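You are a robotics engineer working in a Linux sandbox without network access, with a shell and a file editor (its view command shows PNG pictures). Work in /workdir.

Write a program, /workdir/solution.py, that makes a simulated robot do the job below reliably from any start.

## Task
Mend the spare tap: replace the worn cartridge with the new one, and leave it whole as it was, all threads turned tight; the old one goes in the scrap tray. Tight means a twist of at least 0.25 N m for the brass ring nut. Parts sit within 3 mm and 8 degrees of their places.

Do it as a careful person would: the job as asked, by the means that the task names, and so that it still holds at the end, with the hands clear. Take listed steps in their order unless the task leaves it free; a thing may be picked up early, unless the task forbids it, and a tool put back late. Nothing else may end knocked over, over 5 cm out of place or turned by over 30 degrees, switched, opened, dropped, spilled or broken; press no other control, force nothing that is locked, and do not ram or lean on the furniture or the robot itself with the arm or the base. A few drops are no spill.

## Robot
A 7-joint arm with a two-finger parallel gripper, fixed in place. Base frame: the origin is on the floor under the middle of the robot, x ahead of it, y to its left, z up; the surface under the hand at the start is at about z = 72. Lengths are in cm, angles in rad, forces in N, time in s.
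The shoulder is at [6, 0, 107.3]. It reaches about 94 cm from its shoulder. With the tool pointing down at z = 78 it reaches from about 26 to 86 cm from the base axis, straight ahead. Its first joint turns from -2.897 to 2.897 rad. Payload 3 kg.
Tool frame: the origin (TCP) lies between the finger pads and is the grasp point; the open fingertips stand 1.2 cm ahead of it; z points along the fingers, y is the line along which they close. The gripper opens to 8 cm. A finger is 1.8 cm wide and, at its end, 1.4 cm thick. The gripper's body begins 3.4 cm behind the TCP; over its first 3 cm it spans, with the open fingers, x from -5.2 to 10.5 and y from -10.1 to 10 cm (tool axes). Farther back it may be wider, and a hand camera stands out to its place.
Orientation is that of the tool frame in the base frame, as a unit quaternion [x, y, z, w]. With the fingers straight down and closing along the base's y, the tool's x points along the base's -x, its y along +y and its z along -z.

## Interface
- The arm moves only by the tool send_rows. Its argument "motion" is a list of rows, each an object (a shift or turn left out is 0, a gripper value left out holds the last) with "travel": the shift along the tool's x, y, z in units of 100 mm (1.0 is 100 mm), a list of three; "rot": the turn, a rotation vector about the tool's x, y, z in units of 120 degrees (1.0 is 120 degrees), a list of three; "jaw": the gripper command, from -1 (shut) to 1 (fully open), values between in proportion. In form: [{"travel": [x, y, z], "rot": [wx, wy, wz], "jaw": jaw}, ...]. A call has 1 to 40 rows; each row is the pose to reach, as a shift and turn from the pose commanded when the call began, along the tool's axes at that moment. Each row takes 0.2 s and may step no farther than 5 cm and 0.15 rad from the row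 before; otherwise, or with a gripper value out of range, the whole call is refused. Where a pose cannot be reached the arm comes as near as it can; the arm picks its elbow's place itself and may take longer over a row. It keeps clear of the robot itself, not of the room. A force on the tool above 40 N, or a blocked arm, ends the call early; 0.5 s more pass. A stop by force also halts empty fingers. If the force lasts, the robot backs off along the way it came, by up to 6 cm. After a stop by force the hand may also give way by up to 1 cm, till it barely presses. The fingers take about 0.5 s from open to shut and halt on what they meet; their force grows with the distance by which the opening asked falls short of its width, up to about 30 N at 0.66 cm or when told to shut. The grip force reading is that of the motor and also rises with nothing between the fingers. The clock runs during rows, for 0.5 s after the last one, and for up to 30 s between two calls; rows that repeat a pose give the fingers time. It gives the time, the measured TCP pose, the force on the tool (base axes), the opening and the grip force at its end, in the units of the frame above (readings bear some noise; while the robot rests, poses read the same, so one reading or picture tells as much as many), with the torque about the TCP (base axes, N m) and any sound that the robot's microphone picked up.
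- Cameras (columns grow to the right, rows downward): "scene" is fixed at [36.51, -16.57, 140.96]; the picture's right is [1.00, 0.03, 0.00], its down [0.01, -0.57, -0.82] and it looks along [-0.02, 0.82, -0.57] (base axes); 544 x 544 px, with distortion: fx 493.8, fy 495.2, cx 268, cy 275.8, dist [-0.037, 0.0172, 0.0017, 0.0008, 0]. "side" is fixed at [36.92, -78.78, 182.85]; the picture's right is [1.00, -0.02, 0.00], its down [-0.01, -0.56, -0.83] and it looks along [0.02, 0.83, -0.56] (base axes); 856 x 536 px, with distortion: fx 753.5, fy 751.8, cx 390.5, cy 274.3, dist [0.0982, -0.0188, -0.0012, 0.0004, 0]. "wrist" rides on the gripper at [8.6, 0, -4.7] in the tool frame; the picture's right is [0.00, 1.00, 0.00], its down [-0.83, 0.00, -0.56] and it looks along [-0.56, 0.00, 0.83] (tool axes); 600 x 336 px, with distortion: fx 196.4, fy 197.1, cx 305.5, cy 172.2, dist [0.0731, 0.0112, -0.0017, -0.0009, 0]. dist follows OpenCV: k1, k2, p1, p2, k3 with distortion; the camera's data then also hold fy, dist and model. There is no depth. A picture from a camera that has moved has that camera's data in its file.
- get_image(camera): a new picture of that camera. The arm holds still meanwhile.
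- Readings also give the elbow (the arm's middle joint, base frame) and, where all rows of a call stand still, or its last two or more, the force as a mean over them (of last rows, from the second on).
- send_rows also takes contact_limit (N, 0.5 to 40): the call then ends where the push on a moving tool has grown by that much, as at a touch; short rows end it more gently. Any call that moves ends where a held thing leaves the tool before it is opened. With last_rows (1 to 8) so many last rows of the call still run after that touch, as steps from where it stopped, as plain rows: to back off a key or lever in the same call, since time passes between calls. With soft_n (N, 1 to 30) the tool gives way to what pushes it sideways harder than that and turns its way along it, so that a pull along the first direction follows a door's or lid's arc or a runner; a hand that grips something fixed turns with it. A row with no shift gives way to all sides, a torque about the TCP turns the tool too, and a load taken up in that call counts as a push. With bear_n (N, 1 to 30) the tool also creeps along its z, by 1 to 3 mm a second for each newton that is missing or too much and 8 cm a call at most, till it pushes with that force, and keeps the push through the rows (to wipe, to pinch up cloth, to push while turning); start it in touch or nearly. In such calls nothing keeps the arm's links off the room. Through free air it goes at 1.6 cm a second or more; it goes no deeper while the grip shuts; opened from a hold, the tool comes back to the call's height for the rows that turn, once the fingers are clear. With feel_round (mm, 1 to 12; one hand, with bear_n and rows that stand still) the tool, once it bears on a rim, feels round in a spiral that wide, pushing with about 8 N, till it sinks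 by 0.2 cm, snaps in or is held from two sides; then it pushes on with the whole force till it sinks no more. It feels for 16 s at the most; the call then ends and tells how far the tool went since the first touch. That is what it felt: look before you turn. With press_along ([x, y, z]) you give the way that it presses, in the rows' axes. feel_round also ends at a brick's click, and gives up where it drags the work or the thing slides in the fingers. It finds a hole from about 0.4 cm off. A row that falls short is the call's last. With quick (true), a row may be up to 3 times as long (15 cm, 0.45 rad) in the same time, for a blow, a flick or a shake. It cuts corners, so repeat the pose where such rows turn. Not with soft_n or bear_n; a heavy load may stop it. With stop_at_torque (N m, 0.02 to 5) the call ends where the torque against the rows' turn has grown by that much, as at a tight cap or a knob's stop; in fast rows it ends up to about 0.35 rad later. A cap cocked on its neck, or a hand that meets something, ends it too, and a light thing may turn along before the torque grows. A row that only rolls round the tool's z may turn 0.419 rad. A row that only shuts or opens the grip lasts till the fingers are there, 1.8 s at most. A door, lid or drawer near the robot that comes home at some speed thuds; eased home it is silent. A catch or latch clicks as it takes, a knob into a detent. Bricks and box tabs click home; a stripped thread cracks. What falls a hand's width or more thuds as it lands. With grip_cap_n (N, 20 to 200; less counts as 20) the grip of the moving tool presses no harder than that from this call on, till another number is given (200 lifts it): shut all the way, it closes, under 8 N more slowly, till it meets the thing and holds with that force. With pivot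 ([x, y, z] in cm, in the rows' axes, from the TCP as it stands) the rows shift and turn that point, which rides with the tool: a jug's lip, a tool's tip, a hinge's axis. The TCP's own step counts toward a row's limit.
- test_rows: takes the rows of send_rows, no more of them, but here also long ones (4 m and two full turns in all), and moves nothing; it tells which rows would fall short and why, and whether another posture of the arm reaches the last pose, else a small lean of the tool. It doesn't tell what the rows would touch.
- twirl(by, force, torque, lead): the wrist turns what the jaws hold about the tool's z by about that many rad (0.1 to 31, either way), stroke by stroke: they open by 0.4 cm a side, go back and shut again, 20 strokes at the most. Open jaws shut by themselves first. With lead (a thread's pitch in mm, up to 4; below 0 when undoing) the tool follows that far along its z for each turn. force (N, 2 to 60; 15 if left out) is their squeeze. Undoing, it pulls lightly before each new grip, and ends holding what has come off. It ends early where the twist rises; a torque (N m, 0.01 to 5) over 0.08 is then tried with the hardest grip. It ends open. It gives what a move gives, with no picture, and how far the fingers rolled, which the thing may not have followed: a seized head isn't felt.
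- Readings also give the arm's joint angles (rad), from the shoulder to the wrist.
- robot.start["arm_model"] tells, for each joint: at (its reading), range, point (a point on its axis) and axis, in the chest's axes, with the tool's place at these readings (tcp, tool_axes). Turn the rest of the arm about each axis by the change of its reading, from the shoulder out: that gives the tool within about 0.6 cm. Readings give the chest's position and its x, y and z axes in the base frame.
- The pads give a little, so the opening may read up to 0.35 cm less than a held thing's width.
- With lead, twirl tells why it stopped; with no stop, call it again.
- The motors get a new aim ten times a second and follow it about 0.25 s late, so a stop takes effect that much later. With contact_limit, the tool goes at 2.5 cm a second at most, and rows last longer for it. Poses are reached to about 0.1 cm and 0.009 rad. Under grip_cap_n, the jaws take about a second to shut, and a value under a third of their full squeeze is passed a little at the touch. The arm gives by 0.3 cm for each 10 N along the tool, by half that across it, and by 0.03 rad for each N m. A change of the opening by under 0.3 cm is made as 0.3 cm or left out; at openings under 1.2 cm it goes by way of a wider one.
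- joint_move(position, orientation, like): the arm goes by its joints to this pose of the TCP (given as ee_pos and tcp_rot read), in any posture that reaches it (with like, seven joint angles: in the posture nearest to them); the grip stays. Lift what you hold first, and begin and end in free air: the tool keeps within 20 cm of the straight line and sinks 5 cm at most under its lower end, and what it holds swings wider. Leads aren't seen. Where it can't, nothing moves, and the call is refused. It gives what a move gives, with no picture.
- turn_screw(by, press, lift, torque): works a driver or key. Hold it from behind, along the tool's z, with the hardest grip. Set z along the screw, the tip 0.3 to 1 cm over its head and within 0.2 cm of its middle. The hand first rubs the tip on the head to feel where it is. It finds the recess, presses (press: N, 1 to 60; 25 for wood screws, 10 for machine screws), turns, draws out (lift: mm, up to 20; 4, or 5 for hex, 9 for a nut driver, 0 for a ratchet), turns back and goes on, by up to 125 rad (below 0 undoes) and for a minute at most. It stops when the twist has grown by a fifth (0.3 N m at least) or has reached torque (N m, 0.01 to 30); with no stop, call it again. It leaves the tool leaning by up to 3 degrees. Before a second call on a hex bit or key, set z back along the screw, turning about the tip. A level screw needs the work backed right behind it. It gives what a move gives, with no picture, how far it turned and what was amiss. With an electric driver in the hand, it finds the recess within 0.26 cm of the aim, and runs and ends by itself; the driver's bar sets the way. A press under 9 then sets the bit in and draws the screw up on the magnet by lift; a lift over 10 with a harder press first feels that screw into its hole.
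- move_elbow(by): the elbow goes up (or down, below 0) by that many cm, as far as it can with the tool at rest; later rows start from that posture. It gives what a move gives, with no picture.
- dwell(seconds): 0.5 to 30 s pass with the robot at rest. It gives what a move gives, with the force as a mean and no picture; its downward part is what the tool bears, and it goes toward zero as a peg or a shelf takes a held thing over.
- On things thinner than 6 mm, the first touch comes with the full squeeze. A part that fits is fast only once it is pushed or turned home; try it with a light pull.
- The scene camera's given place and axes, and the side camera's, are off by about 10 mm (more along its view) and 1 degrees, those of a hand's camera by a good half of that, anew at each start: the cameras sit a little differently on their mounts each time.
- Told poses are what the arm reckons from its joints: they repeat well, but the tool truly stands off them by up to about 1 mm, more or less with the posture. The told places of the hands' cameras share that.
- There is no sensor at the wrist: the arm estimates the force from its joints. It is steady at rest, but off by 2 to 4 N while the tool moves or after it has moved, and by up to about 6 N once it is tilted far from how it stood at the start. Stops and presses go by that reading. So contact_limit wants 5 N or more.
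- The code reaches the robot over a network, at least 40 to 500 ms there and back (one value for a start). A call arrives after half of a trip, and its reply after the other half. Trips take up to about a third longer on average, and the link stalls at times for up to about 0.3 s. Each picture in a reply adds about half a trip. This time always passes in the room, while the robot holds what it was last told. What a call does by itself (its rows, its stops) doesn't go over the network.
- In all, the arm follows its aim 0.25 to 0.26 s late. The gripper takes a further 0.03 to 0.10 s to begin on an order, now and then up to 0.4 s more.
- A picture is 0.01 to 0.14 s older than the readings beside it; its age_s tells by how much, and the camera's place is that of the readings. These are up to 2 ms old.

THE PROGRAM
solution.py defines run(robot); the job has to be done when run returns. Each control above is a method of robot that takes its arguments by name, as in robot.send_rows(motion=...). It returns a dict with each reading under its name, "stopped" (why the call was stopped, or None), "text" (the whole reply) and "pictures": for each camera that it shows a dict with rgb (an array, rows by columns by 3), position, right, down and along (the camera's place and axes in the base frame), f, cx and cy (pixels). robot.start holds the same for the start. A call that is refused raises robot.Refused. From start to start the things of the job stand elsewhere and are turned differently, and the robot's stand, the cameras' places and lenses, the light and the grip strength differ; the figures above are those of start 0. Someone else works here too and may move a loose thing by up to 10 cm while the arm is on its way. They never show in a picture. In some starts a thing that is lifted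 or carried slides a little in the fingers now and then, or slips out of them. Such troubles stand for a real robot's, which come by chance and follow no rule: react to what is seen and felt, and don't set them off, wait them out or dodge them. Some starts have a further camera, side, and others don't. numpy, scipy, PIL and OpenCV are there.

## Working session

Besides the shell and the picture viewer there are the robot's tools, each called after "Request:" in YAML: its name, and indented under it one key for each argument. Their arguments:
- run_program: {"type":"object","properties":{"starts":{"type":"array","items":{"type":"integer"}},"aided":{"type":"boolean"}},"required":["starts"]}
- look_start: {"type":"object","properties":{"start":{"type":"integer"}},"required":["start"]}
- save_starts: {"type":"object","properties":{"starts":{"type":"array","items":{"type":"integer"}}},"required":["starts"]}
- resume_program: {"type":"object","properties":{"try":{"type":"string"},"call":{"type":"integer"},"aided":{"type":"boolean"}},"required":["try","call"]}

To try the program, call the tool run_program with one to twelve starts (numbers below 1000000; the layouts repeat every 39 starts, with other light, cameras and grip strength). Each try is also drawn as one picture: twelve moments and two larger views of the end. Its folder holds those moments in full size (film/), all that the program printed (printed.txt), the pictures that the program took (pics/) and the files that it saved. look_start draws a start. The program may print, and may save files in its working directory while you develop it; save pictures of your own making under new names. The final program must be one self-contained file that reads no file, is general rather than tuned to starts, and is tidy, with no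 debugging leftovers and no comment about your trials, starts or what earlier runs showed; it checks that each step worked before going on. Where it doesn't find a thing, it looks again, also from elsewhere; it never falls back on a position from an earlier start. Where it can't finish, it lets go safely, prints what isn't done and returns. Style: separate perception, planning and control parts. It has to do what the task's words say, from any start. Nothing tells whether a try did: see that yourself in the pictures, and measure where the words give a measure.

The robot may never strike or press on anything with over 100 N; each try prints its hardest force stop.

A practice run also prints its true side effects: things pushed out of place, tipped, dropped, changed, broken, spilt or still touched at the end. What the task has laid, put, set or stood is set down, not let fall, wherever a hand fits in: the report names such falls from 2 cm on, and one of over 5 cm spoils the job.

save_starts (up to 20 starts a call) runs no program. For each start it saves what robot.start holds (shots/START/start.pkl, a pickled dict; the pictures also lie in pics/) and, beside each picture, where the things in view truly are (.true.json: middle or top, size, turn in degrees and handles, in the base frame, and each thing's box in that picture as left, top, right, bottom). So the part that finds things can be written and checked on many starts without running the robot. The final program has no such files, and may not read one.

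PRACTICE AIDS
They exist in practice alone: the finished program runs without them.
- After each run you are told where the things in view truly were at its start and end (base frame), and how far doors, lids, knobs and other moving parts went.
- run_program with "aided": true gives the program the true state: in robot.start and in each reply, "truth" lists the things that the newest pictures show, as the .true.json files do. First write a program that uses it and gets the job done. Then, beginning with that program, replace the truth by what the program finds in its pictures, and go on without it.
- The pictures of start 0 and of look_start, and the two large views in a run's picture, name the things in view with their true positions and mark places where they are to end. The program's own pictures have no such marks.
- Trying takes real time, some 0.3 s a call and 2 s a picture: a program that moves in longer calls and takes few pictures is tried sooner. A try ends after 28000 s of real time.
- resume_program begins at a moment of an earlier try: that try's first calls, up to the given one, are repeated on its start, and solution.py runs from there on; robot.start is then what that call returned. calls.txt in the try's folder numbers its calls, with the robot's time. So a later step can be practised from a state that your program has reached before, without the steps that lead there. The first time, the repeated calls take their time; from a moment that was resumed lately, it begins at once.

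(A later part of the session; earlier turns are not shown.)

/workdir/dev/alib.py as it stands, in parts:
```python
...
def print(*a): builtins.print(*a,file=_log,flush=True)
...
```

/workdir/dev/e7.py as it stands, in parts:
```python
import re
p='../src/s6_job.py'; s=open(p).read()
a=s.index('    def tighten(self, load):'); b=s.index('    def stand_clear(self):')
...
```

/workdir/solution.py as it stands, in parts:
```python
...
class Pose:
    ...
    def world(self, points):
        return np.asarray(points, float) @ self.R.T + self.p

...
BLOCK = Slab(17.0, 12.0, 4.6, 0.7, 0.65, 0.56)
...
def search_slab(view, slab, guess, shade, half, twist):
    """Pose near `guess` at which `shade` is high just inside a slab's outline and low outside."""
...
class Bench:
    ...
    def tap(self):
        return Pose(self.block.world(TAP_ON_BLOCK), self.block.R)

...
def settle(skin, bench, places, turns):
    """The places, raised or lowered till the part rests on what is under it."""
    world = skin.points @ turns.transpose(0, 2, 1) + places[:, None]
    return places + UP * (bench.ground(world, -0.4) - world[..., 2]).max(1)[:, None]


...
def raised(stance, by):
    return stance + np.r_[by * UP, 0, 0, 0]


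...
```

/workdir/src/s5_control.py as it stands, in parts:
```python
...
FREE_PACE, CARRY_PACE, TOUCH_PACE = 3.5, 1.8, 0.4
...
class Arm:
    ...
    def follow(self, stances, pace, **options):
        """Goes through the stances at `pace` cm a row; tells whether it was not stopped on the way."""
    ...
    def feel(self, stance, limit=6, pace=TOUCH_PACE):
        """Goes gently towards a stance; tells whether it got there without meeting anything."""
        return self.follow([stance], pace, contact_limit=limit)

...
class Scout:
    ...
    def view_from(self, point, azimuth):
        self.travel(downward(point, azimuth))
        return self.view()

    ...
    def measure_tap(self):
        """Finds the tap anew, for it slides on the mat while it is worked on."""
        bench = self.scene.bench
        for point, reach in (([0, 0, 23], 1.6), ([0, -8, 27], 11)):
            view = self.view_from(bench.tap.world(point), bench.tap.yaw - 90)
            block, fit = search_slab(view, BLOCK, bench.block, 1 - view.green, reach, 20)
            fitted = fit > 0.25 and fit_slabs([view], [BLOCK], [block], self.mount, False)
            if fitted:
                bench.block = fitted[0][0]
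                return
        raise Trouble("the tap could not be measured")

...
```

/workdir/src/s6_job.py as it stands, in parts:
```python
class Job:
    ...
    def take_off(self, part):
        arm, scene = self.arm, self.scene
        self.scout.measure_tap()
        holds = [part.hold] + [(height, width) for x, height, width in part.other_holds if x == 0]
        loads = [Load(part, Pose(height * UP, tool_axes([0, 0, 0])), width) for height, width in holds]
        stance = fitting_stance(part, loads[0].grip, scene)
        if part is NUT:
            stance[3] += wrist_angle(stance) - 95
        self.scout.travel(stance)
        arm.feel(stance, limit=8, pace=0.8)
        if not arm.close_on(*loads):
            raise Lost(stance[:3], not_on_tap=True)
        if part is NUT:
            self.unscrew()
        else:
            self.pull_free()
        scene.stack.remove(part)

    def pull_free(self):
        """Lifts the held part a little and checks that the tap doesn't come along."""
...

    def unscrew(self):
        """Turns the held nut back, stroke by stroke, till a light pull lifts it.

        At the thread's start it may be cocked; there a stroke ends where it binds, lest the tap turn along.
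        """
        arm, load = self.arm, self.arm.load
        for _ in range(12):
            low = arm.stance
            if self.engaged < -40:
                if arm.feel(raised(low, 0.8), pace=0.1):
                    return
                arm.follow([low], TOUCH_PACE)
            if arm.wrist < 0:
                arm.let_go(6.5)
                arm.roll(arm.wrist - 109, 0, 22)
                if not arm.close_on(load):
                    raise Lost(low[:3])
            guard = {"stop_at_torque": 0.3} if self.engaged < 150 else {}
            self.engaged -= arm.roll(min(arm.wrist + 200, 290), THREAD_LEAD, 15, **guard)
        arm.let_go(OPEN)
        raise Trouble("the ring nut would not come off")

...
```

```bash
cd /workdir && sed -n '50,64p' runs/046_start135/calls.txt | cut -c1-200; grep -n " 59 t139" runs/046_start135/log.txt | cut -c1-400; cat dev/proxy.py; grep -h -B3 -A3 "stopped in row" runs/035_start57/log.txt | grep unscrew | cut -c1-200 | head
```

```text
50 118.6 s send_rows
51 122.1 s send_rows
52 123.6 s send_rows
53 128.2 s send_rows
54 130.6 s send_rows
55 131.8 s send_rows
56 133.3 s send_rows
57 136.8 s send_rows
58 138.2 s send_rows
59 139.3 s send_rows
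60 141.1 s send_rows
61 142.2 s send_rows
62 143.3 s send_rows
63 145.2 s send_rows
64 146.2 s send_rows
69: 59 t139 roll<unscrew<take_off        n20 [-0.06 -0.1  86.49] [143   0   0] q3 -3 q7 87 F[-3 -2 -1] w 4.81  Tz -0.14 stopped in row 2: the torque grew by the amount asked; the c 


# ---- development recorder ----
import pickle, traceback, time as _time, builtins, sys
np.set_printoptions(precision=2, suppress=True, linewidth=200)
_log = open('log.txt', 'w')
def log(*a): builtins.print(*a, file=_log, flush=True)
NAMES = {LEVER: 'chrome lever', DOME: 'chrome dome', NUT: 'brass ring nut', WORN: 'worn cartridge', NEW: 'new cartridge'}
MID = {LEVER: [4.05, 0, 2.15], DOME: [0, 0, 1.3], NUT: [0, 0, .95], WORN: [0.1, 0, 3.45], NEW: [0.1, 0, 3.45]}
class Proxy:
    def __init__(s, robot):
        s.robot, s.start, s.Refused, s.truth, s.n, s.k, s.job = robot, robot.start, robot.Refused, {}, 0, 0, None
        s.last = robot.start; s.see(robot.start)
    def see(s, rep):
        t = rep.get('truth') or []
        for th in (t['things'] if isinstance(t, dict) else t): s.truth['floor' if 'top' in th else th['name']] = th
    def __getattr__(s, name):
        def call(**kw):
            who = '<'.join([f.name for f in traceback.extract_stack()[::-1] if f.name not in ('call', 'send', 'follow', 'picture', 'view', '<listcomp>', 'wrapped', 'view_from', 'cross', 'views_round')][:3])
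            s.k += 1; rep = getattr(s.robot, name)(**kw); s.see(rep)
            if name == 'get_image':
                pc = rep['pictures'][kw['camera']]; f = 'p%03d_%s' % (s.n, who.split('<')[0]); s.n += 1
                open(f + '.png', 'wb').write(cv2.imencode('.png', pc['rgb'][..., ::-1])[1].tobytes())
                a = s.job.arm
                pickle.dump({'pic': {k: v for k, v in pc.items() if k != 'rgb'}, 'ee': a.pose.p, 'R': a.pose.R, 'w': a.opening, 'truth': dict(s.truth)}, open(f + '.pkl', 'wb'))
                log('%3d     pic' % s.k, f)
            elif name == 'test_rows': log('%3d     test' % s.k, rep['text'].split('(')[0][:24], rep['text'].partition('(')[2][:50])
            else:
                P = Pose(np.array(rep['ee_pos'], float), Rotation.from_quat(rep['tcp_rot']).as_matrix()); q7 = np.degrees(rep['joint angles'][6]); st = stance_of(P, q7)
                sc = s.job.scene; loc = sc.bench.tap.local(P.p) + [0, 0, 73] if sc else P.p
                extra = [t for t in rep['text'].split('\n')[7:] if not t.startswith(('joint', 'elbow', 'chest', 'stopped', 'mean', 'grasp_f', 'stops so far'))]
                h = ''; ld = s.job.arm.load
                if ld and NAMES[ld.part] in s.truth and 'truth' in rep:
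                    t = s.truth[NAMES[ld.part]]; h = 'off%s tilt %d' % (P.local(t['centre']) - ld.grip.local(MID[ld.part]), t['tilt'])
                log('%3d t%.0f %-28s n%d %s %s q3 %.0f q7 %.0f F%s w %.2f' % (s.k, rep['time_s'], who, len(kw.get('motion', [])), loc, np.round(st[3:]).astype(int), np.degrees(rep['joint angles'][2]), q7, np.round(rep['ft_force']).astype(int), rep['gripper_width']), h, 'Tz %.2f' % rep['wrist_torque'][2] if 'tighten' in who or 'unscrew' in who else '', (rep.get('stopped') or '')[:60], extra or '')
            return rep
        return call
def _trace(cls, name, show):
    inner = getattr(cls, name)
    def wrapped(self, *a, **k):
        t0 = _time.process_time()
        try: out = inner(self, *a, **k)
        except Lost as e: log('      ##', name, 'LOST', e.near); raise
        log('      ##', name, show(self, out, *a), '%.1fs' % (_time.process_time() - t0)); return out
    setattr(cls, name, wrapped)
def _part(sc, part):
    P = sc.loose.get(part); t = PX.truth.get(NAMES[part])
    if P is None: return part.name + ' not loose'
    s = '%s at %s yaw %.0f tilt %.0f' % (part.name, sc.bench.tap.local(P.p), P.yaw, P.tilt)
    if t and AIDED: s += ' | err %s yaw %.0f tilt %d' % (P.world(MID[part]) - t['centre'], wrap(P.yaw - t['yaw'] + (90 if part in (NEW, WORN) else 0)) * part.keyed, t['tilt'])
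    return s
def _tap(sc):
    t = PX.truth.get('spare tap'); T = sc.bench.tap; s = 'tap %s yaw %.1f' % (T.p, T.yaw)
    if t and AIDED: s += ' | err %s %.1f' % ((T.p - t['centre'] + 5.25 * heading(t['yaw']))[:2], wrap(T.yaw - t['yaw']))
    return s
_trace(Scout, 'confirm', lambda s, o, part: _part(s.scene, part))
_trace(Scout, 'locate', lambda s, o, part, *a: _part(s.scene, part) + ' rib %s' % s.scene.rib_seen)
_trace(Scout, 'look_round', lambda s, o, part, *a: 'support %.1f tilt %.0f' % (o[1].support, o[1].pose.tilt))
_trace(Scout, 'measure_tap', lambda s, o: _tap(s.scene))
_trace(Scout, 'survey', lambda s, o: '%s mount %s bare %d; %s rib %s' % (_tap(s.scene), s.mount, len(s.scene.bare), _part(s.scene, NEW), s.scene.rib_seen))
for _n in ('set_aside', 'scrap', 'install'): _trace(Job, _n, lambda s, o, part: '======== %s %s' % (part.name, o))
_fa = find_again
def find_again(*a):
    o = _fa(*a); log('      ## find_again support %.1f moved %s' % (o.support, o.pose.p - a[3].p)); return o
_init = Job.__init__
def _job(self, robot): robot.job = self; _init(self, robot)
Job.__init__ = _job
_run = run
def run(robot):
    global PX, AIDED
    PX = Proxy(robot); AIDED = bool(PX.truth)
    try: _run(PX)
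    except Exception: log(traceback.format_exc()); raise
    finally:
        for k in list(NAMES.values()) + ['spare tap']: log(PX.truth.get(k))
_st = Job.see_through
def _see_through(self, *a):
    try: return _st(self, *a)
    except Trouble: raise
    except Exception: log(traceback.format_exc()); raise
Job.see_through = _see_through
_trace(Job, 'clear_round', lambda s, o, part: '%s %s LOST?' % (part.name, o))
 63 t276 jaws<let_go<unscrew          n3 [ 0.01 -0.02 86.28] [426   0   0] q3 32 q7 -183 F[ 0  1 -1] w 6.51    
 64 t280 roll<unscrew<take_off        n14 [-0.04  0.03 86.26] [133   0   0] q3 -12 q7 93 F[0 2 0] w 6.51    
 65 t281 jaws<close_on<unscrew        n3 [-0.07 -0.03 86.24] [134   0   0] q3 -12 q7 93 F[-6  0  3] w 4.70    
 66 t283 roll<unscrew<take_off        n20 [-0.03 -0.07 86.26] [171   0   0] q3 -6 q7 58 F[-1  0  2] w 4.68 off[-0.06 -0.    0.11] tilt 0  stopped in row 4: the torque grew by the amount asked; the c 
 67 t288 roll<unscrew<take_off        n18 [-0.02  0.02 86.43] [429   0   0] q3 34 q7 -186 F[ 3  3 -1] w 4.68 off[-0.06  0.01  0.08] tilt 0   
 68 t289 jaws<let_go<unscrew          n3 [-0.05 -0.04 86.41] [429   0   0] q3 34 q7 -185 F[0 1 0] w 6.49    
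 69 t293 roll<unscrew<take_off        n14 [ 0.1  -0.05 86.41] [134   0   0] q3 -10 q7 93 F[1 2 1] w 6.49    
 72 t302 jaws<let_go<unscrew          n3 [ 0.01 -0.04 86.59] [425   0   0] q3 33 q7 -182 F[0 2 0] w 6.45    
 73 t306 roll<unscrew<take_off        n14 [-0.02 -0.03 86.51] [134   0   0] q3 -10 q7 93 F[-1  3  1] w 6.45    
 74 t308 jaws<close_on<unscrew        n3 [-0.02 -0.03 86.53] [134   0   0] q3 -10 q7 93 F[-1  3  1] w 4.83    
```

```bash
cd /workdir && cat > dev/exp_head.py <<'EOF'
import numpy as np
from scipy.spatial.transform import Rotation
def show(tag, r, robot):
    p = robot.get_image(camera="scene")
    t = p.get("truth") or []
    t = t["things"] if isinstance(t, dict) else t
    s = ' '.join('%s %s y%.0f t%.1f' % (x['name'][:9], np.round(x['centre'], 2), x['yaw'], x.get('tilt', -1)) for x in t if x['name'] in ('spare tap', 'brass ring nut') and 'centre' in x)
    print(tag, np.round(r['ee_pos'], 2), 'q7 %.0f' % np.degrees(r['joint angles'][6]), 'F', np.round(r['ft_force']), 'T', np.round(r['wrist_torque'], 2), 'w %.2f' % r['gripper_width'], (r['stopped'] or '')[:40], '|', s)
def roll(robot, angle, lead=0.2, step=15, **o):
    a = np.linspace(0, angle, int(np.ceil(abs(angle) / step)) + 1)[1:]
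    return robot.send_rows(motion=[{"travel": [0, 0, -lead * e / 3600], "rot": [0, 0, -e / 120]} for e in a], **o)
def jaws(robot, w): return robot.send_rows(motion=[{"jaw": w / 4 - 1}] * 3)
def lift(robot, h, **o): return robot.send_rows(motion=[{"travel": [0, 0, -e / 10]} for e in np.linspace(0, h, 9)[1:]], **o)
EOF
cat dev/exp_head.py > solution.py; cat >> solution.py <<'EOF'
def run(robot):
    show('start', robot.start, robot)
    show('roll', roll(robot, 290, stop_at_torque=0.3), robot)
    show('open', jaws(robot, 6.5), robot)
    show('shut', jaws(robot, 0), robot)
    show('roll', roll(robot, 100, stop_at_torque=0.3), robot)
    show('open', jaws(robot, 6.5), robot)
    show('up', lift(robot, 0.2), robot)
    show('shut', jaws(robot, 0), robot)
    show('roll', roll(robot, 100, stop_at_torque=0.3), robot)
    show('back', roll(robot, -30, stop_at_torque=0.3), robot)
    show('roll', roll(robot, 100, stop_at_torque=0.3), robot)
    show('lift', lift(robot, 0.8, contact_limit=6), robot)
EOF
```

```text
(no output)
```

Request:
resume_program:
  try: "046_start135"
  call: 58
  aided: true

```text
start 135: the program ran to its end; ended at 160 s after 23 calls; force stops 0; side effects: tap nut is still touched; picture: runs/047_start135/film.png
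truly, at the start (base frame, cm): new cartridge middle [41.4, 68.1, 76.5], turned -5.0 degrees; chrome dome middle [54.8, 60.5, 85.5], turned -45.0 degrees; chrome lever middle [57.7, 57.6, 89.0], turned -45.0 degrees; scrap tray top [65.8, 41.0, 73.4], turned -45.0 degrees; scrap tray middle [65.8, 41.0, 74.1], turned -45.0 degrees
truly, at the end (base frame, cm): new cartridge middle [41.4, 68.2, 76.5], turned -5.0 degrees; brass ring nut middle [54.7, 60.8, 86.7], turned -64.0 degrees; chrome dome middle [33.2, 54.5, 73.3], turned -46.0 degrees; chrome lever middle [44.1, 43.8, 74.2], turned -45.0 degrees; worn cartridge middle [54.8, 60.5, 85.7], turned -40.0 degrees; scrap tray top [65.8, 41.1, 73.4], turned -45.0 degrees; spare tap middle [58.9, 57.1, 79.3], turned -40.0 degrees; green work board middle [56.2, 59.1, 72.5], turned -45.0 degrees; scrap tray middle [65.8, 41.1, 74.1], turned -45.0 degrees; tap leaflet middle [74.3, 80.8, 85.3], turned -49.0 degrees
start [54.67 60.71 86.52] q7 93 F [-5. -3. -2.] T [ 0.22 -0.12 -0.24] w 4.69  | brass rin [54.8 60.6 85.8] y32 t0.0 spare tap [58.5 56.9 79.3] y-45 t0.0
roll [54.77 60.67 86.51] q7 87 F [ 2. -0. -2.] T [-0.37  0.34 -0.25] w 4.82 stopped in row 2: the torque grew by the | brass rin [55.  60.5 85.8] y25 t0.0 spare tap [58.9 57.1 79.3] y-40 t0.0
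open [54.68 60.76 86.51] q7 87 F [ 0.  1. -2.] T [ 0.01  0.12 -0.24] w 6.53  | brass rin [55.  60.5 85.8] y25 t0.0 spare tap [58.9 57.1 79.3] y-40 t0.0
shut [54.67 60.74 86.51] q7 87 F [ 0.  1. -2.] T [-0.11  0.22 -0.26] w 4.82  | brass rin [55.  60.5 85.8] y25 t0.0 spare tap [58.9 57.1 79.3] y-40 t0.0
roll [54.8  60.29 86.52] q7 -6 F [  1. -11.   0.] T [ 0.01  0.1  -0.2 ] w 4.82  | brass rin [55.  60.5 85.8] y125 t0.0 spare tap [58.9 57.1 79.3] y-40 t0.0
open [54.8  60.31 86.53] q7 -6 F [ 1.  1. -2.] T [-0.02  0.1  -0.15] w 6.53  | brass rin [55.  60.5 85.8] y125 t0.0 spare tap [58.9 57.1 79.3] y-40 t0.0
up [54.68 60.75 86.69] q7 -6 F [ 1.  1. -0.] T [-0.09  0.29 -0.05] w 6.53  | brass rin [55.  60.5 85.8] y125 t0.0 spare tap [58.9 57.1 79.3] y-40 t0.0
shut [54.96 60.59 86.77] q7 -6 F [ 7. -0. -1.] T [-0.19  0.09 -0.13] w 4.84  | brass rin [54.9 60.5 85.9] y126 t1.0 spare tap [58.9 57.1 79.3] y-40 t0.0
roll [54.88 60.55 86.8 ] q7 -101 F [ 3. -3. -1.] T [-0.07 -0.1  -0.14] w 4.84  | brass rin [54.9 60.5 85.9] y-134 t1.0 spare tap [58.9 57.1 79.3] y-40 t0.0
back [54.89 60.56 86.73] q7 -73 F [ 8. -0. -1.] T [-0.49  0.35 -0.16] w 4.82  | brass rin [54.9 60.5 85.8] y-164 t0.0 spare tap [58.9 57.1 79.3] y-40 t0.0
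roll [54.88 60.51 86.78] q7 -168 F [ 4. -3. -3.] T [-0.01  0.05 -0.14] w 4.82  | brass rin [54.9 60.5 85.9] y-64 t0.0 spare tap [58.9 57.1 79.3] y-40 t0.0
lift [54.65 60.74 87.68] q7 -168 F [ 1.  0. -2.] T [ 0.15  0.15 -0.04] w 4.82  | brass rin [54.7 60.8 86.7] y-64 t0.0 spare tap [58.9 57.1 79.3] y-40 t0.0
```

```bash
cd /workdir && cat dev/ed.py; python - <<'EOF'
import re
def sub(path, old, new):
    s = open(path).read(); assert s.count(old) == 1, (path, old, s.count(old)); open(path, 'w').write(s.replace(old, new))
f = 'src/s6_job.py' if 'def unscrew' in open('src/s6_job.py').read() else None
sub(f, '''            self.unscrew()
        else:
            self.pull_free()
''', '''            self.unscrew()
        self.pull_free()
''')
sub(f, '''        At the thread's start it may be cocked; there a stroke ends where it binds, lest the tap turn along.
''', '''        At the thread's start it may bind; there a stroke ends at once, lest the tap turn along, and
        the fresh grip for the next one lets the nut settle.
''')
sub(f, '''        for _ in range(12):
            low = arm.stance
            if self.engaged < -40:
                if arm.feel(raised(low, 0.8), pace=0.1):
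                    return
                arm.follow([low], TOUCH_PACE)
            if arm.wrist < 0:
''', '''        for stroke in range(12):
            low = arm.stance
            if self.engaged < -40:
                if arm.feel(raised(low, 0.8), pace=0.1) or arm.stance[2] > low[2] + 0.4:
                    return
                arm.follow([low], TOUCH_PACE)
            if stroke:
''')
g = 'src/s5_control.py'
sub(g, '''        for point, reach in (([0, 0, 23], 1.6), ([0, -8, 27], 11)):
            view = self.view_from(bench.tap.world(point), bench.tap.yaw - 90)
            block, fit = search_slab(view, BLOCK, bench.block, 1 - view.green, reach, 20)
''', '''        for point, reach, twist in (([0, 0, 23], 1.6, 20), ([0, -8, 27], 11, 20), ([0, -6, 30], 5, 70)):
            view = self.view_from(bench.tap.world(point), bench.tap.yaw - 90)
            block, fit = search_slab(view, BLOCK, bench.block, 1 - view.green, reach, twist)
''')
EOF
cat dev/exp_head.py > solution.py; cat >> solution.py <<'EOF'
def run(robot):
    r = robot.start
    for k in range(3):
        r = roll(robot, min(np.degrees(r['joint angles'][6]) + 200, 290), stop_at_torque=0.3); show('roll', r, robot)
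        z = r['ee_pos'][2]
        r = lift(robot, 0.8, contact_limit=6); show('lift', r, robot)
        if not r['stopped'] or r['ee_pos'][2] > z + 0.4: break
        jaws(robot, 6.5)
        roll(robot, np.degrees(r['joint angles'][6]) - 109, 0, 22)
        r = jaws(robot, 0); show('shut', r, robot)
    show('lift', lift(robot, 0.9), robot)
EOF
```

```text
def sub(f,a,b):
    f='/workdir/src/'+f; s=open(f).read(); assert s.count(a)==1,(f,s.count(a),a); open(f,'w').write(s.replace(a,b))
def cut(f,a,b,new):
    f='/workdir/src/'+f; s=open(f).read(); i=s.index(a); j=s.index(b,i) if b else len(s); open(f,'w').write(s[:i]+new+s[j:])
```

Request:
resume_program:
  try: "046_start135"
  call: 58
  aided: true

```text
start 135: the program ran to its end; ended at 163 s after 26 calls; force stops 0; side effects: tap nut is still touched; picture: runs/048_start135/film.png
truly, at the start (base frame, cm): new cartridge middle [41.4, 68.1, 76.5], turned -5.0 degrees; chrome dome middle [54.8, 60.5, 85.5], turned -45.0 degrees; chrome lever middle [57.7, 57.6, 89.0], turned -45.0 degrees; scrap tray top [65.8, 41.0, 73.4], turned -45.0 degrees; scrap tray middle [65.8, 41.0, 74.1], turned -45.0 degrees
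truly, at the end (base frame, cm): new cartridge middle [41.4, 68.2, 76.5], turned -5.0 degrees; brass ring nut middle [54.9, 60.2, 86.0], turned 35.0 degrees; chrome dome middle [33.2, 54.5, 73.3], turned -46.0 degrees; chrome lever middle [44.1, 43.8, 74.2], turned -45.0 degrees; worn cartridge middle [54.8, 60.1, 85.8], turned -36.0 degrees; scrap tray top [65.8, 41.0, 73.4], turned -45.0 degrees; spare tap middle [59.0, 57.1, 79.4], turned -36.0 degrees; green work board middle [56.2, 59.1, 72.5], turned -45.0 degrees; scrap tray middle [65.8, 41.0, 74.1], turned -45.0 degrees; tap leaflet middle [74.3, 80.8, 85.3], turned -49.0 degrees
roll [54.72 60.61 86.51] q7 86 F [-1. -3. -1.] T [ 0.11  0.13 -0.09] w 4.80 stopped in row 2: the torque grew by the | brass rin [54.9 60.4 85.8] y29 t0.0 spare tap [58.9 57.  79.3] y-41 t0.0
lift [54.72 60.61 86.51] q7 86 F [ 0.  0. -2.] T [ 0.02  0.17 -0.04] w 4.80 stopped in row 6: the force on the tool  | brass rin [54.9 60.4 85.8] y29 t0.0 spare tap [58.9 57.  79.3] y-41 t0.0
shut [54.71 60.76 86.52] q7 108 F [ 5.  5. -2.] T [-0.02  0.23 -0.1 ] w 4.82  | brass rin [54.9 60.4 85.8] y29 t0.0 spare tap [58.9 57.  79.3] y-41 t0.0
roll [54.66 60.72 86.51] q7 94 F [-1.  3. -2.] T [-0.15 -0.07 -0.11] w 4.67 stopped in row 3: the torque grew by the | brass rin [55.  60.4 85.8] y30 t0.0 spare tap [59.1 57.1 79.3] y-39 t0.0
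lift [54.66 60.72 86.51] q7 94 F [-2.  1. -2.] T [-0.11 -0.01 -0.07] w 4.68 stopped in row 5: the force on the tool  | brass rin [55.  60.4 85.8] y30 t0.0 spare tap [59.1 57.1 79.3] y-39 t0.0
shut [54.76 60.8  86.51] q7 108 F [ 1.  4. -1.] T [ 0.16 -0.27 -0.1 ] w 4.82  | brass rin [55.  60.4 85.8] y31 t0.0 spare tap [59.  57.1 79.3] y-39 t0.0
roll [54.57 60.65 86.5 ] q7 93 F [-4. -3. -2.] T [ 0.14 -0.13  0.08] w 4.71 stopped in row 3: the torque grew by the | brass rin [54.9 60.3 85.8] y34 t0.0 spare tap [59.1 57.1 79.3] y-37 t0.0
lift [54.57 60.65 86.5 ] q7 93 F [-1. -1. -3.] T [ 0.07 -0.03  0.1 ] w 4.71 stopped in row 4: the force on the tool  | brass rin [54.9 60.3 85.8] y34 t0.0 spare tap [59.1 57.1 79.3] y-37 t0.0
shut [54.67 60.7  86.49] q7 108 F [ 4.  5. -2.] T [-0.2   0.11 -0.01] w 4.82  | brass rin [54.9 60.2 85.8] y35 t0.0 spare tap [59.1 57.1 79.3] y-37 t0.0
lift [54.64 60.58 86.59] q7 108 F [  0.  -1. -18.] T [ 0.09  0.17 -0.17] w 4.82  | brass rin [54.9 60.1 86. ] y35 t1.0 spare tap [59.  57.1 79.4] y-36 t1.0
```

```bash
cd /workdir && cat dev/exp_head.py > solution.py; cat >> solution.py <<'EOF'
def run(robot):
    show('start', robot.start, robot)
    show('open', jaws(robot, 6.5), robot)
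    show('wait', robot.dwell(seconds=1), robot)
    show('shut', jaws(robot, 0), robot)
    for k in range(6):
        show('roll2', roll(robot, 3), robot)
    show('open', jaws(robot, 6.5), robot)
    show('shut', jaws(robot, 0), robot)
    for k in range(4):
        show('roll-', roll(robot, -5), robot)
    for k in range(6):
        show('roll2', roll(robot, 5), robot)
EOF
```

```text
(no output)
```

Request:
resume_program:
  try: "046_start135"
  call: 57
  aided: true

```text
start 135: the program ran to its end; ended at 164 s after 43 calls; force stops 0; side effects: tap nut is still touched; picture: runs/049_start135/film.png
truly, at the start (base frame, cm): new cartridge middle [41.4, 68.1, 76.5], turned -5.0 degrees; chrome dome middle [54.8, 60.5, 85.5], turned -45.0 degrees; chrome lever middle [57.7, 57.6, 89.0], turned -45.0 degrees; scrap tray top [65.8, 41.0, 73.4], turned -45.0 degrees; scrap tray middle [65.8, 41.0, 74.1], turned -45.0 degrees
truly, at the end (base frame, cm): new cartridge middle [41.4, 68.2, 76.5], turned -5.0 degrees; brass ring nut middle [54.9, 60.6, 85.8], turned 46.0 degrees; chrome dome middle [33.2, 54.5, 73.3], turned -46.0 degrees; chrome lever middle [44.1, 43.8, 74.2], turned -45.0 degrees; worn cartridge middle [54.8, 60.6, 85.7], turned -44.0 degrees; scrap tray top [65.8, 41.1, 73.4], turned -45.0 degrees; spare tap middle [58.6, 56.9, 79.3], turned -45.0 degrees; green work board middle [56.2, 59.1, 72.5], turned -45.0 degrees; scrap tray middle [65.8, 41.1, 74.1], turned -45.0 degrees; tap leaflet middle [74.3, 80.8, 85.3], turned -49.0 degrees
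60.6 85.8] y35 t0.0 spare tap [58.5 56.9 79.3] y-45 t0.0
roll2 [54.71 60.7  86.53] q7 87 F [-5. -4. -1.] T [ 0.16  0.06 -1.01] w 4.75  | brass rin [54.8 60.6 85.8] y35 t0.0 spare tap [58.5 56.9 79.3] y-45 t0.0
roll2 [54.65 60.73 86.53] q7 84 F [-6. -3. -0.] T [-0.04  0.01 -0.85] w 4.78  | brass rin [54.8 60.6 85.8] y35 t0.0 spare tap [58.5 56.9 79.3] y-45 t0.0
roll2 [54.74 60.67 86.52] q7 80 F [-4. -4.  0.] T [ 0.03  0.15 -0.72] w 4.82  | brass rin [54.8 60.6 85.8] y35 t0.0 spare tap [58.5 56.9 79.3] y-45 t0.0
roll2 [54.64 60.74 86.52] q7 78 F [-5. -4.  0.] T [-0.06  0.14 -0.56] w 4.84  | brass rin [54.8 60.6 85.8] y35 t0.0 spare tap [58.5 56.9 79.3] y-45 t0.0
open [54.63 60.74 86.52] q7 78 F [ 1.  0. -1.] T [-0.14  0.19 -0.08] w 6.53  | brass rin [54.8 60.6 85.8] y35 t0.0 spare tap [58.5 56.9 79.3] y-45 t0.0
shut [54.63 60.74 86.52] q7 78 F [ 1.  0. -1.] T [-0.12  0.17 -0.08] w 4.82  | brass rin [54.8 60.6 85.8] y35 t0.0 spare tap [58.5 56.9 79.3] y-45 t0.0
roll- [54.64 60.75 86.51] q7 81 F [-4. -3. -0.] T [ 0.05  0.21 -0.16] w 4.82  | brass rin [54.8 60.6 85.8] y31 t0.0 spare tap [58.5 56.9 79.3] y-45 t0.0
roll- [54.65 60.77 86.51] q7 86 F [-7. -3.  0.] T [ 0.21 -0.11 -0.18] w 4.82  | brass rin [54.8 60.6 85.8] y26 t0.0 spare tap [58.5 56.9 79.3] y-45 t0.0
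roll- [54.66 60.79 86.5 ] q7 91 F [-2. -1. -2.] T [ 0.22  0.2  -0.17] w 4.82  | brass rin [54.8 60.6 85.8] y21 t0.0 spare tap [58.5 56.9 79.3] y-45 t0.0
roll- [54.68 60.78 86.5 ] q7 95 F [-2. -1. -2.] T [ 0.09  0.33 -0.06] w 4.82  | brass rin [54.8 60.6 85.8] y16 t0.0 spare tap [58.5 56.9 79.3] y-45 t0.0
roll2 [54.68 60.77 86.51] q7 91 F [-4. -2. -2.] T [0.22 0.01 0.01] w 4.82  | brass rin [54.8 60.6 85.8] y21 t0.0 spare tap [58.5 56.9 79.3] y-45 t0.0
roll2 [54.67 60.75 86.51] q7 86 F [-5. -1. -1.] T [ 0.04  0.11 -0.19] w 4.82  | brass rin [54.8 60.6 85.8] y26 t0.0 spare tap [58.5 56.9 79.3] y-45 t0.0
roll2 [54.66 60.74 86.51] q7 81 F [-7. -2. -0.] T [-0.05  0.02 -0.22] w 4.82  | brass rin [54.8 60.6 85.8] y31 t0.0 spare tap [58.5 56.9 79.3] y-45 t0.0
roll2 [54.69 60.73 86.51] q7 77 F [-2. -1. -1.] T [ 0.07  0.12 -0.02] w 4.82  | brass rin [54.9 60.6 85.8] y36 t0.0 spare tap [58.6 56.9 79.3] y-45 t0.0
roll2 [54.67 60.72 86.52] q7 72 F [-4. -0.  0.] T [-0.1   0.04 -0.27] w 4.82  | brass rin [54.9 60.6 85.8] y41 t0.0 spare tap [58.6 56.9 79.3] y-45 t0.0
roll2 [54.66 60.71 86.51] q7 67 F [-5. -3. -0.] T [-0.22  0.16 -0.22] w 4.82  | brass rin [54.9 60.6 85.8] y46 t0.0 spare tap [58.6 56.9 79.3] y-45 t0.0
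```

```bash
cd /workdir && cat dev/exp_head.py > solution.py; cat >> solution.py <<'EOF'
def run(robot):
    r = roll(robot, 290, stop_at_torque=0.3); show('roll', r, robot)
    r = roll(robot, -30, stop_at_torque=0.3); show('back', r, robot)
    r = roll(robot, min(np.degrees(r['joint angles'][6]) + 200, 290), stop_at_torque=0.3); show('roll', r, robot)
    r = lift(robot, 0.8, contact_limit=6); show('lift', r, robot)
    show('lift', lift(robot, 0.9), robot)
EOF
```

```text
(no output)
```

Request:
resume_program:
  try: "046_start135"
  call: 58
  aided: true

```text
start 135: the program ran to its end; ended at 151 s after 10 calls; force stops 0; side effects: tap nut is still touched; picture: runs/050_start135/film.png
truly, at the start (base frame, cm): new cartridge middle [41.4, 68.1, 76.5], turned -5.0 degrees; chrome dome middle [54.8, 60.5, 85.5], turned -45.0 degrees; chrome lever middle [57.7, 57.6, 89.0], turned -45.0 degrees; scrap tray top [65.8, 41.0, 73.4], turned -45.0 degrees; scrap tray middle [65.8, 41.0, 74.1], turned -45.0 degrees
truly, at the end (base frame, cm): new cartridge middle [41.4, 68.2, 76.5], turned -5.0 degrees; brass ring nut middle [54.4, 60.5, 87.6], turned -71.0 degrees; chrome dome middle [33.2, 54.5, 73.3], turned -46.0 degrees; chrome lever middle [44.1, 43.8, 74.2], turned -45.0 degrees; worn cartridge middle [54.8, 60.3, 85.7], turned -38.0 degrees; scrap tray top [65.8, 41.0, 73.4], turned -45.0 degrees; spare tap middle [58.9, 57.0, 79.3], turned -41.0 degrees; green work board middle [56.2, 59.1, 72.5], turned -45.0 degrees; scrap tray middle [65.8, 41.0, 74.1], turned -45.0 degrees; tap leaflet middle [74.3, 80.8, 85.3], turned -49.0 degrees
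roll [54.72 60.61 86.51] q7 86 F [-1. -3. -1.] T [ 0.11  0.13 -0.09] w 4.80 stopped in row 2: the torque grew by the | brass rin [54.9 60.4 85.8] y29 t0.0 spare tap [58.9 57.  79.3] y-41 t0.0
back [54.82 60.69 86.49] q7 114 F [ 7.  2. -3.] T [ 0.05  0.14 -0.14] w 4.80  | brass rin [54.9 60.4 85.8] y-1 t0.0 spare tap [58.9 57.  79.3] y-41 t0.0
roll [55.04 60.59 86.7 ] q7 -160 F [11.  1. -2.] T [ 0.12  0.13 -0.05] w 4.81  | brass rin [54.8 60.4 86. ] y-71 t0.0 spare tap [58.9 57.  79.3] y-41 t0.0
lift [54.61 60.7  87.41] q7 -160 F [ 1. -0. -2.] T [-0.02  0.27 -0.17] w 4.80  | brass rin [54.4 60.5 86.7] y-71 t0.0 spare tap [58.9 57.  79.3] y-41 t0.0
lift [54.63 60.67 88.28] q7 -160 F [-0.  0. -3.] T [ 0.1  -0.02 -0.21] w 4.80  | brass rin [54.4 60.5 87.6] y-71 t0.0 spare tap [58.9 57.  79.3] y-41 t0.0
```

Request:
resume_program:
  try: "046_start135"
  call: 61
  aided: true

```text
start 135: the program ran to its end; ended at 155 s after 10 calls; force stops 0; side effects: tap nut is still touched; picture: runs/051_start135/film.png
truly, at the start (base frame, cm): new cartridge middle [41.4, 68.1, 76.5], turned -5.0 degrees; chrome dome middle [54.8, 60.5, 85.5], turned -45.0 degrees; chrome lever middle [57.7, 57.6, 89.0], turned -45.0 degrees; scrap tray top [65.8, 41.0, 73.4], turned -45.0 degrees; scrap tray middle [65.8, 41.0, 74.1], turned -45.0 degrees
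truly, at the end (base frame, cm): new cartridge middle [41.4, 68.2, 76.5], turned -5.0 degrees; brass ring nut middle [54.5, 60.4, 87.7], turned -69.0 degrees; chrome dome middle [33.2, 54.5, 73.3], turned -46.0 degrees; chrome lever middle [44.1, 43.8, 74.2], turned -45.0 degrees; worn cartridge middle [54.8, 60.4, 85.7], turned -37.0 degrees; scrap tray top [65.8, 41.0, 73.4], turned -45.0 degrees; spare tap middle [58.9, 57.1, 79.3], turned -40.0 degrees; green work board middle [56.2, 59.1, 72.5], turned -45.0 degrees; scrap tray middle [65.8, 41.0, 74.1], turned -45.0 degrees; tap leaflet middle [74.3, 80.8, 85.3], turned -49.0 degrees
roll [54.68 60.6  86.48] q7 74 F [-1. -1. -1.] T [ 0.32 -0.08 -0.15] w 4.81 stopped in row 3: the torque grew by the | brass rin [54.9 60.5 85.8] y31 t0.0 spare tap [58.9 57.1 79.3] y-40 t0.0
back [54.77 60.71 86.48] q7 103 F [ 5.  4. -2.] T [-0.14  0.16 -0.05] w 4.81  | brass rin [54.9 60.5 85.8] y1 t0.0 spare tap [58.9 57.1 79.3] y-40 t0.0
roll [55.03 60.65 86.79] q7 -172 F [ 6.  1. -1.] T [ 0.19  0.01 -0.27] w 4.80  | brass rin [54.8 60.4 86.1] y-69 t1.0 spare tap [58.9 57.1 79.3] y-40 t0.0
lift [54.61 60.7  87.45] q7 -172 F [-1.  0. -0.] T [ 0.07 -0.13 -0.06] w 4.80  | brass rin [54.5 60.5 86.8] y-69 t0.0 spare tap [58.9 57.1 79.3] y-40 t0.0
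lift [54.67 60.67 88.34] q7 -172 F [-1.  0. -2.] T [ 0.04 -0.04 -0.02] w 4.80  | brass rin [54.5 60.4 87.7] y-69 t0.0 spare tap [58.9 57.1 79.3] y-40 t0.0
```

Request:
resume_program:
  try: "046_start135"
  call: 64
  aided: true

```text
start 135: the program ran to its end; ended at 159 s after 10 calls; force stops 0; side effects: tap nut is still touched; picture: runs/052_start135/film.png
truly, at the start (base frame, cm): new cartridge middle [41.4, 68.1, 76.5], turned -5.0 degrees; chrome dome middle [54.8, 60.5, 85.5], turned -45.0 degrees; chrome lever middle [57.7, 57.6, 89.0], turned -45.0 degrees; scrap tray top [65.8, 41.0, 73.4], turned -45.0 degrees; scrap tray middle [65.8, 41.0, 74.1], turned -45.0 degrees
truly, at the end (base frame, cm): new cartridge middle [41.4, 68.2, 76.5], turned -5.0 degrees; brass ring nut middle [54.5, 60.3, 87.7], turned -65.0 degrees; chrome dome middle [33.2, 54.5, 73.3], turned -46.0 degrees; chrome lever middle [44.1, 43.8, 74.2], turned -45.0 degrees; worn cartridge middle [54.9, 60.3, 85.7], turned -32.0 degrees; scrap tray top [65.8, 41.0, 73.4], turned -45.0 degrees; spare tap middle [59.3, 57.5, 79.3], turned -34.0 degrees; green work board middle [56.2, 59.1, 72.5], turned -45.0 degrees; scrap tray middle [65.8, 41.0, 74.1], turned -45.0 degrees; tap leaflet middle [74.3, 80.8, 85.3], turned -49.0 degrees
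roll [54.87 60.6  86.51] q7 61 F [ 4.  2. -1.] T [-0.05 -0.01 -0.04] w 4.68 stopped in row 3: the torque grew by the | brass rin [55.2 60.5 85.8] y35 t0.0 spare tap [59.4 57.5 79.3] y-35 t0.0
back [54.9  60.69 86.52] q7 89 F [ 7.  5. -1.] T [ 0.09  0.2  -0.17] w 4.68  | brass rin [55.1 60.4 85.8] y5 t0.0 spare tap [59.4 57.4 79.3] y-35 t0.0
roll [55.03 60.64 86.91] q7 -185 F [ 8.  4. -2.] T [ 0.16  0.03 -0.12] w 4.68  | brass rin [54.9 60.3 86.2] y-65 t1.0 spare tap [59.3 57.5 79.3] y-34 t0.0
lift [54.65 60.61 87.41] q7 -185 F [ 0. -0. -3.] T [ 0.13  0.41 -0.17] w 4.68  | brass rin [54.5 60.3 86.7] y-65 t0.0 spare tap [59.3 57.5 79.3] y-34 t0.0
lift [54.67 60.58 88.37] q7 -185 F [ 0.  1. -3.] T [ 0.12  0.22 -0.35] w 4.68  | brass rin [54.5 60.3 87.7] y-65 t0.0 spare tap [59.3 57.5 79.3] y-34 t0.0
```

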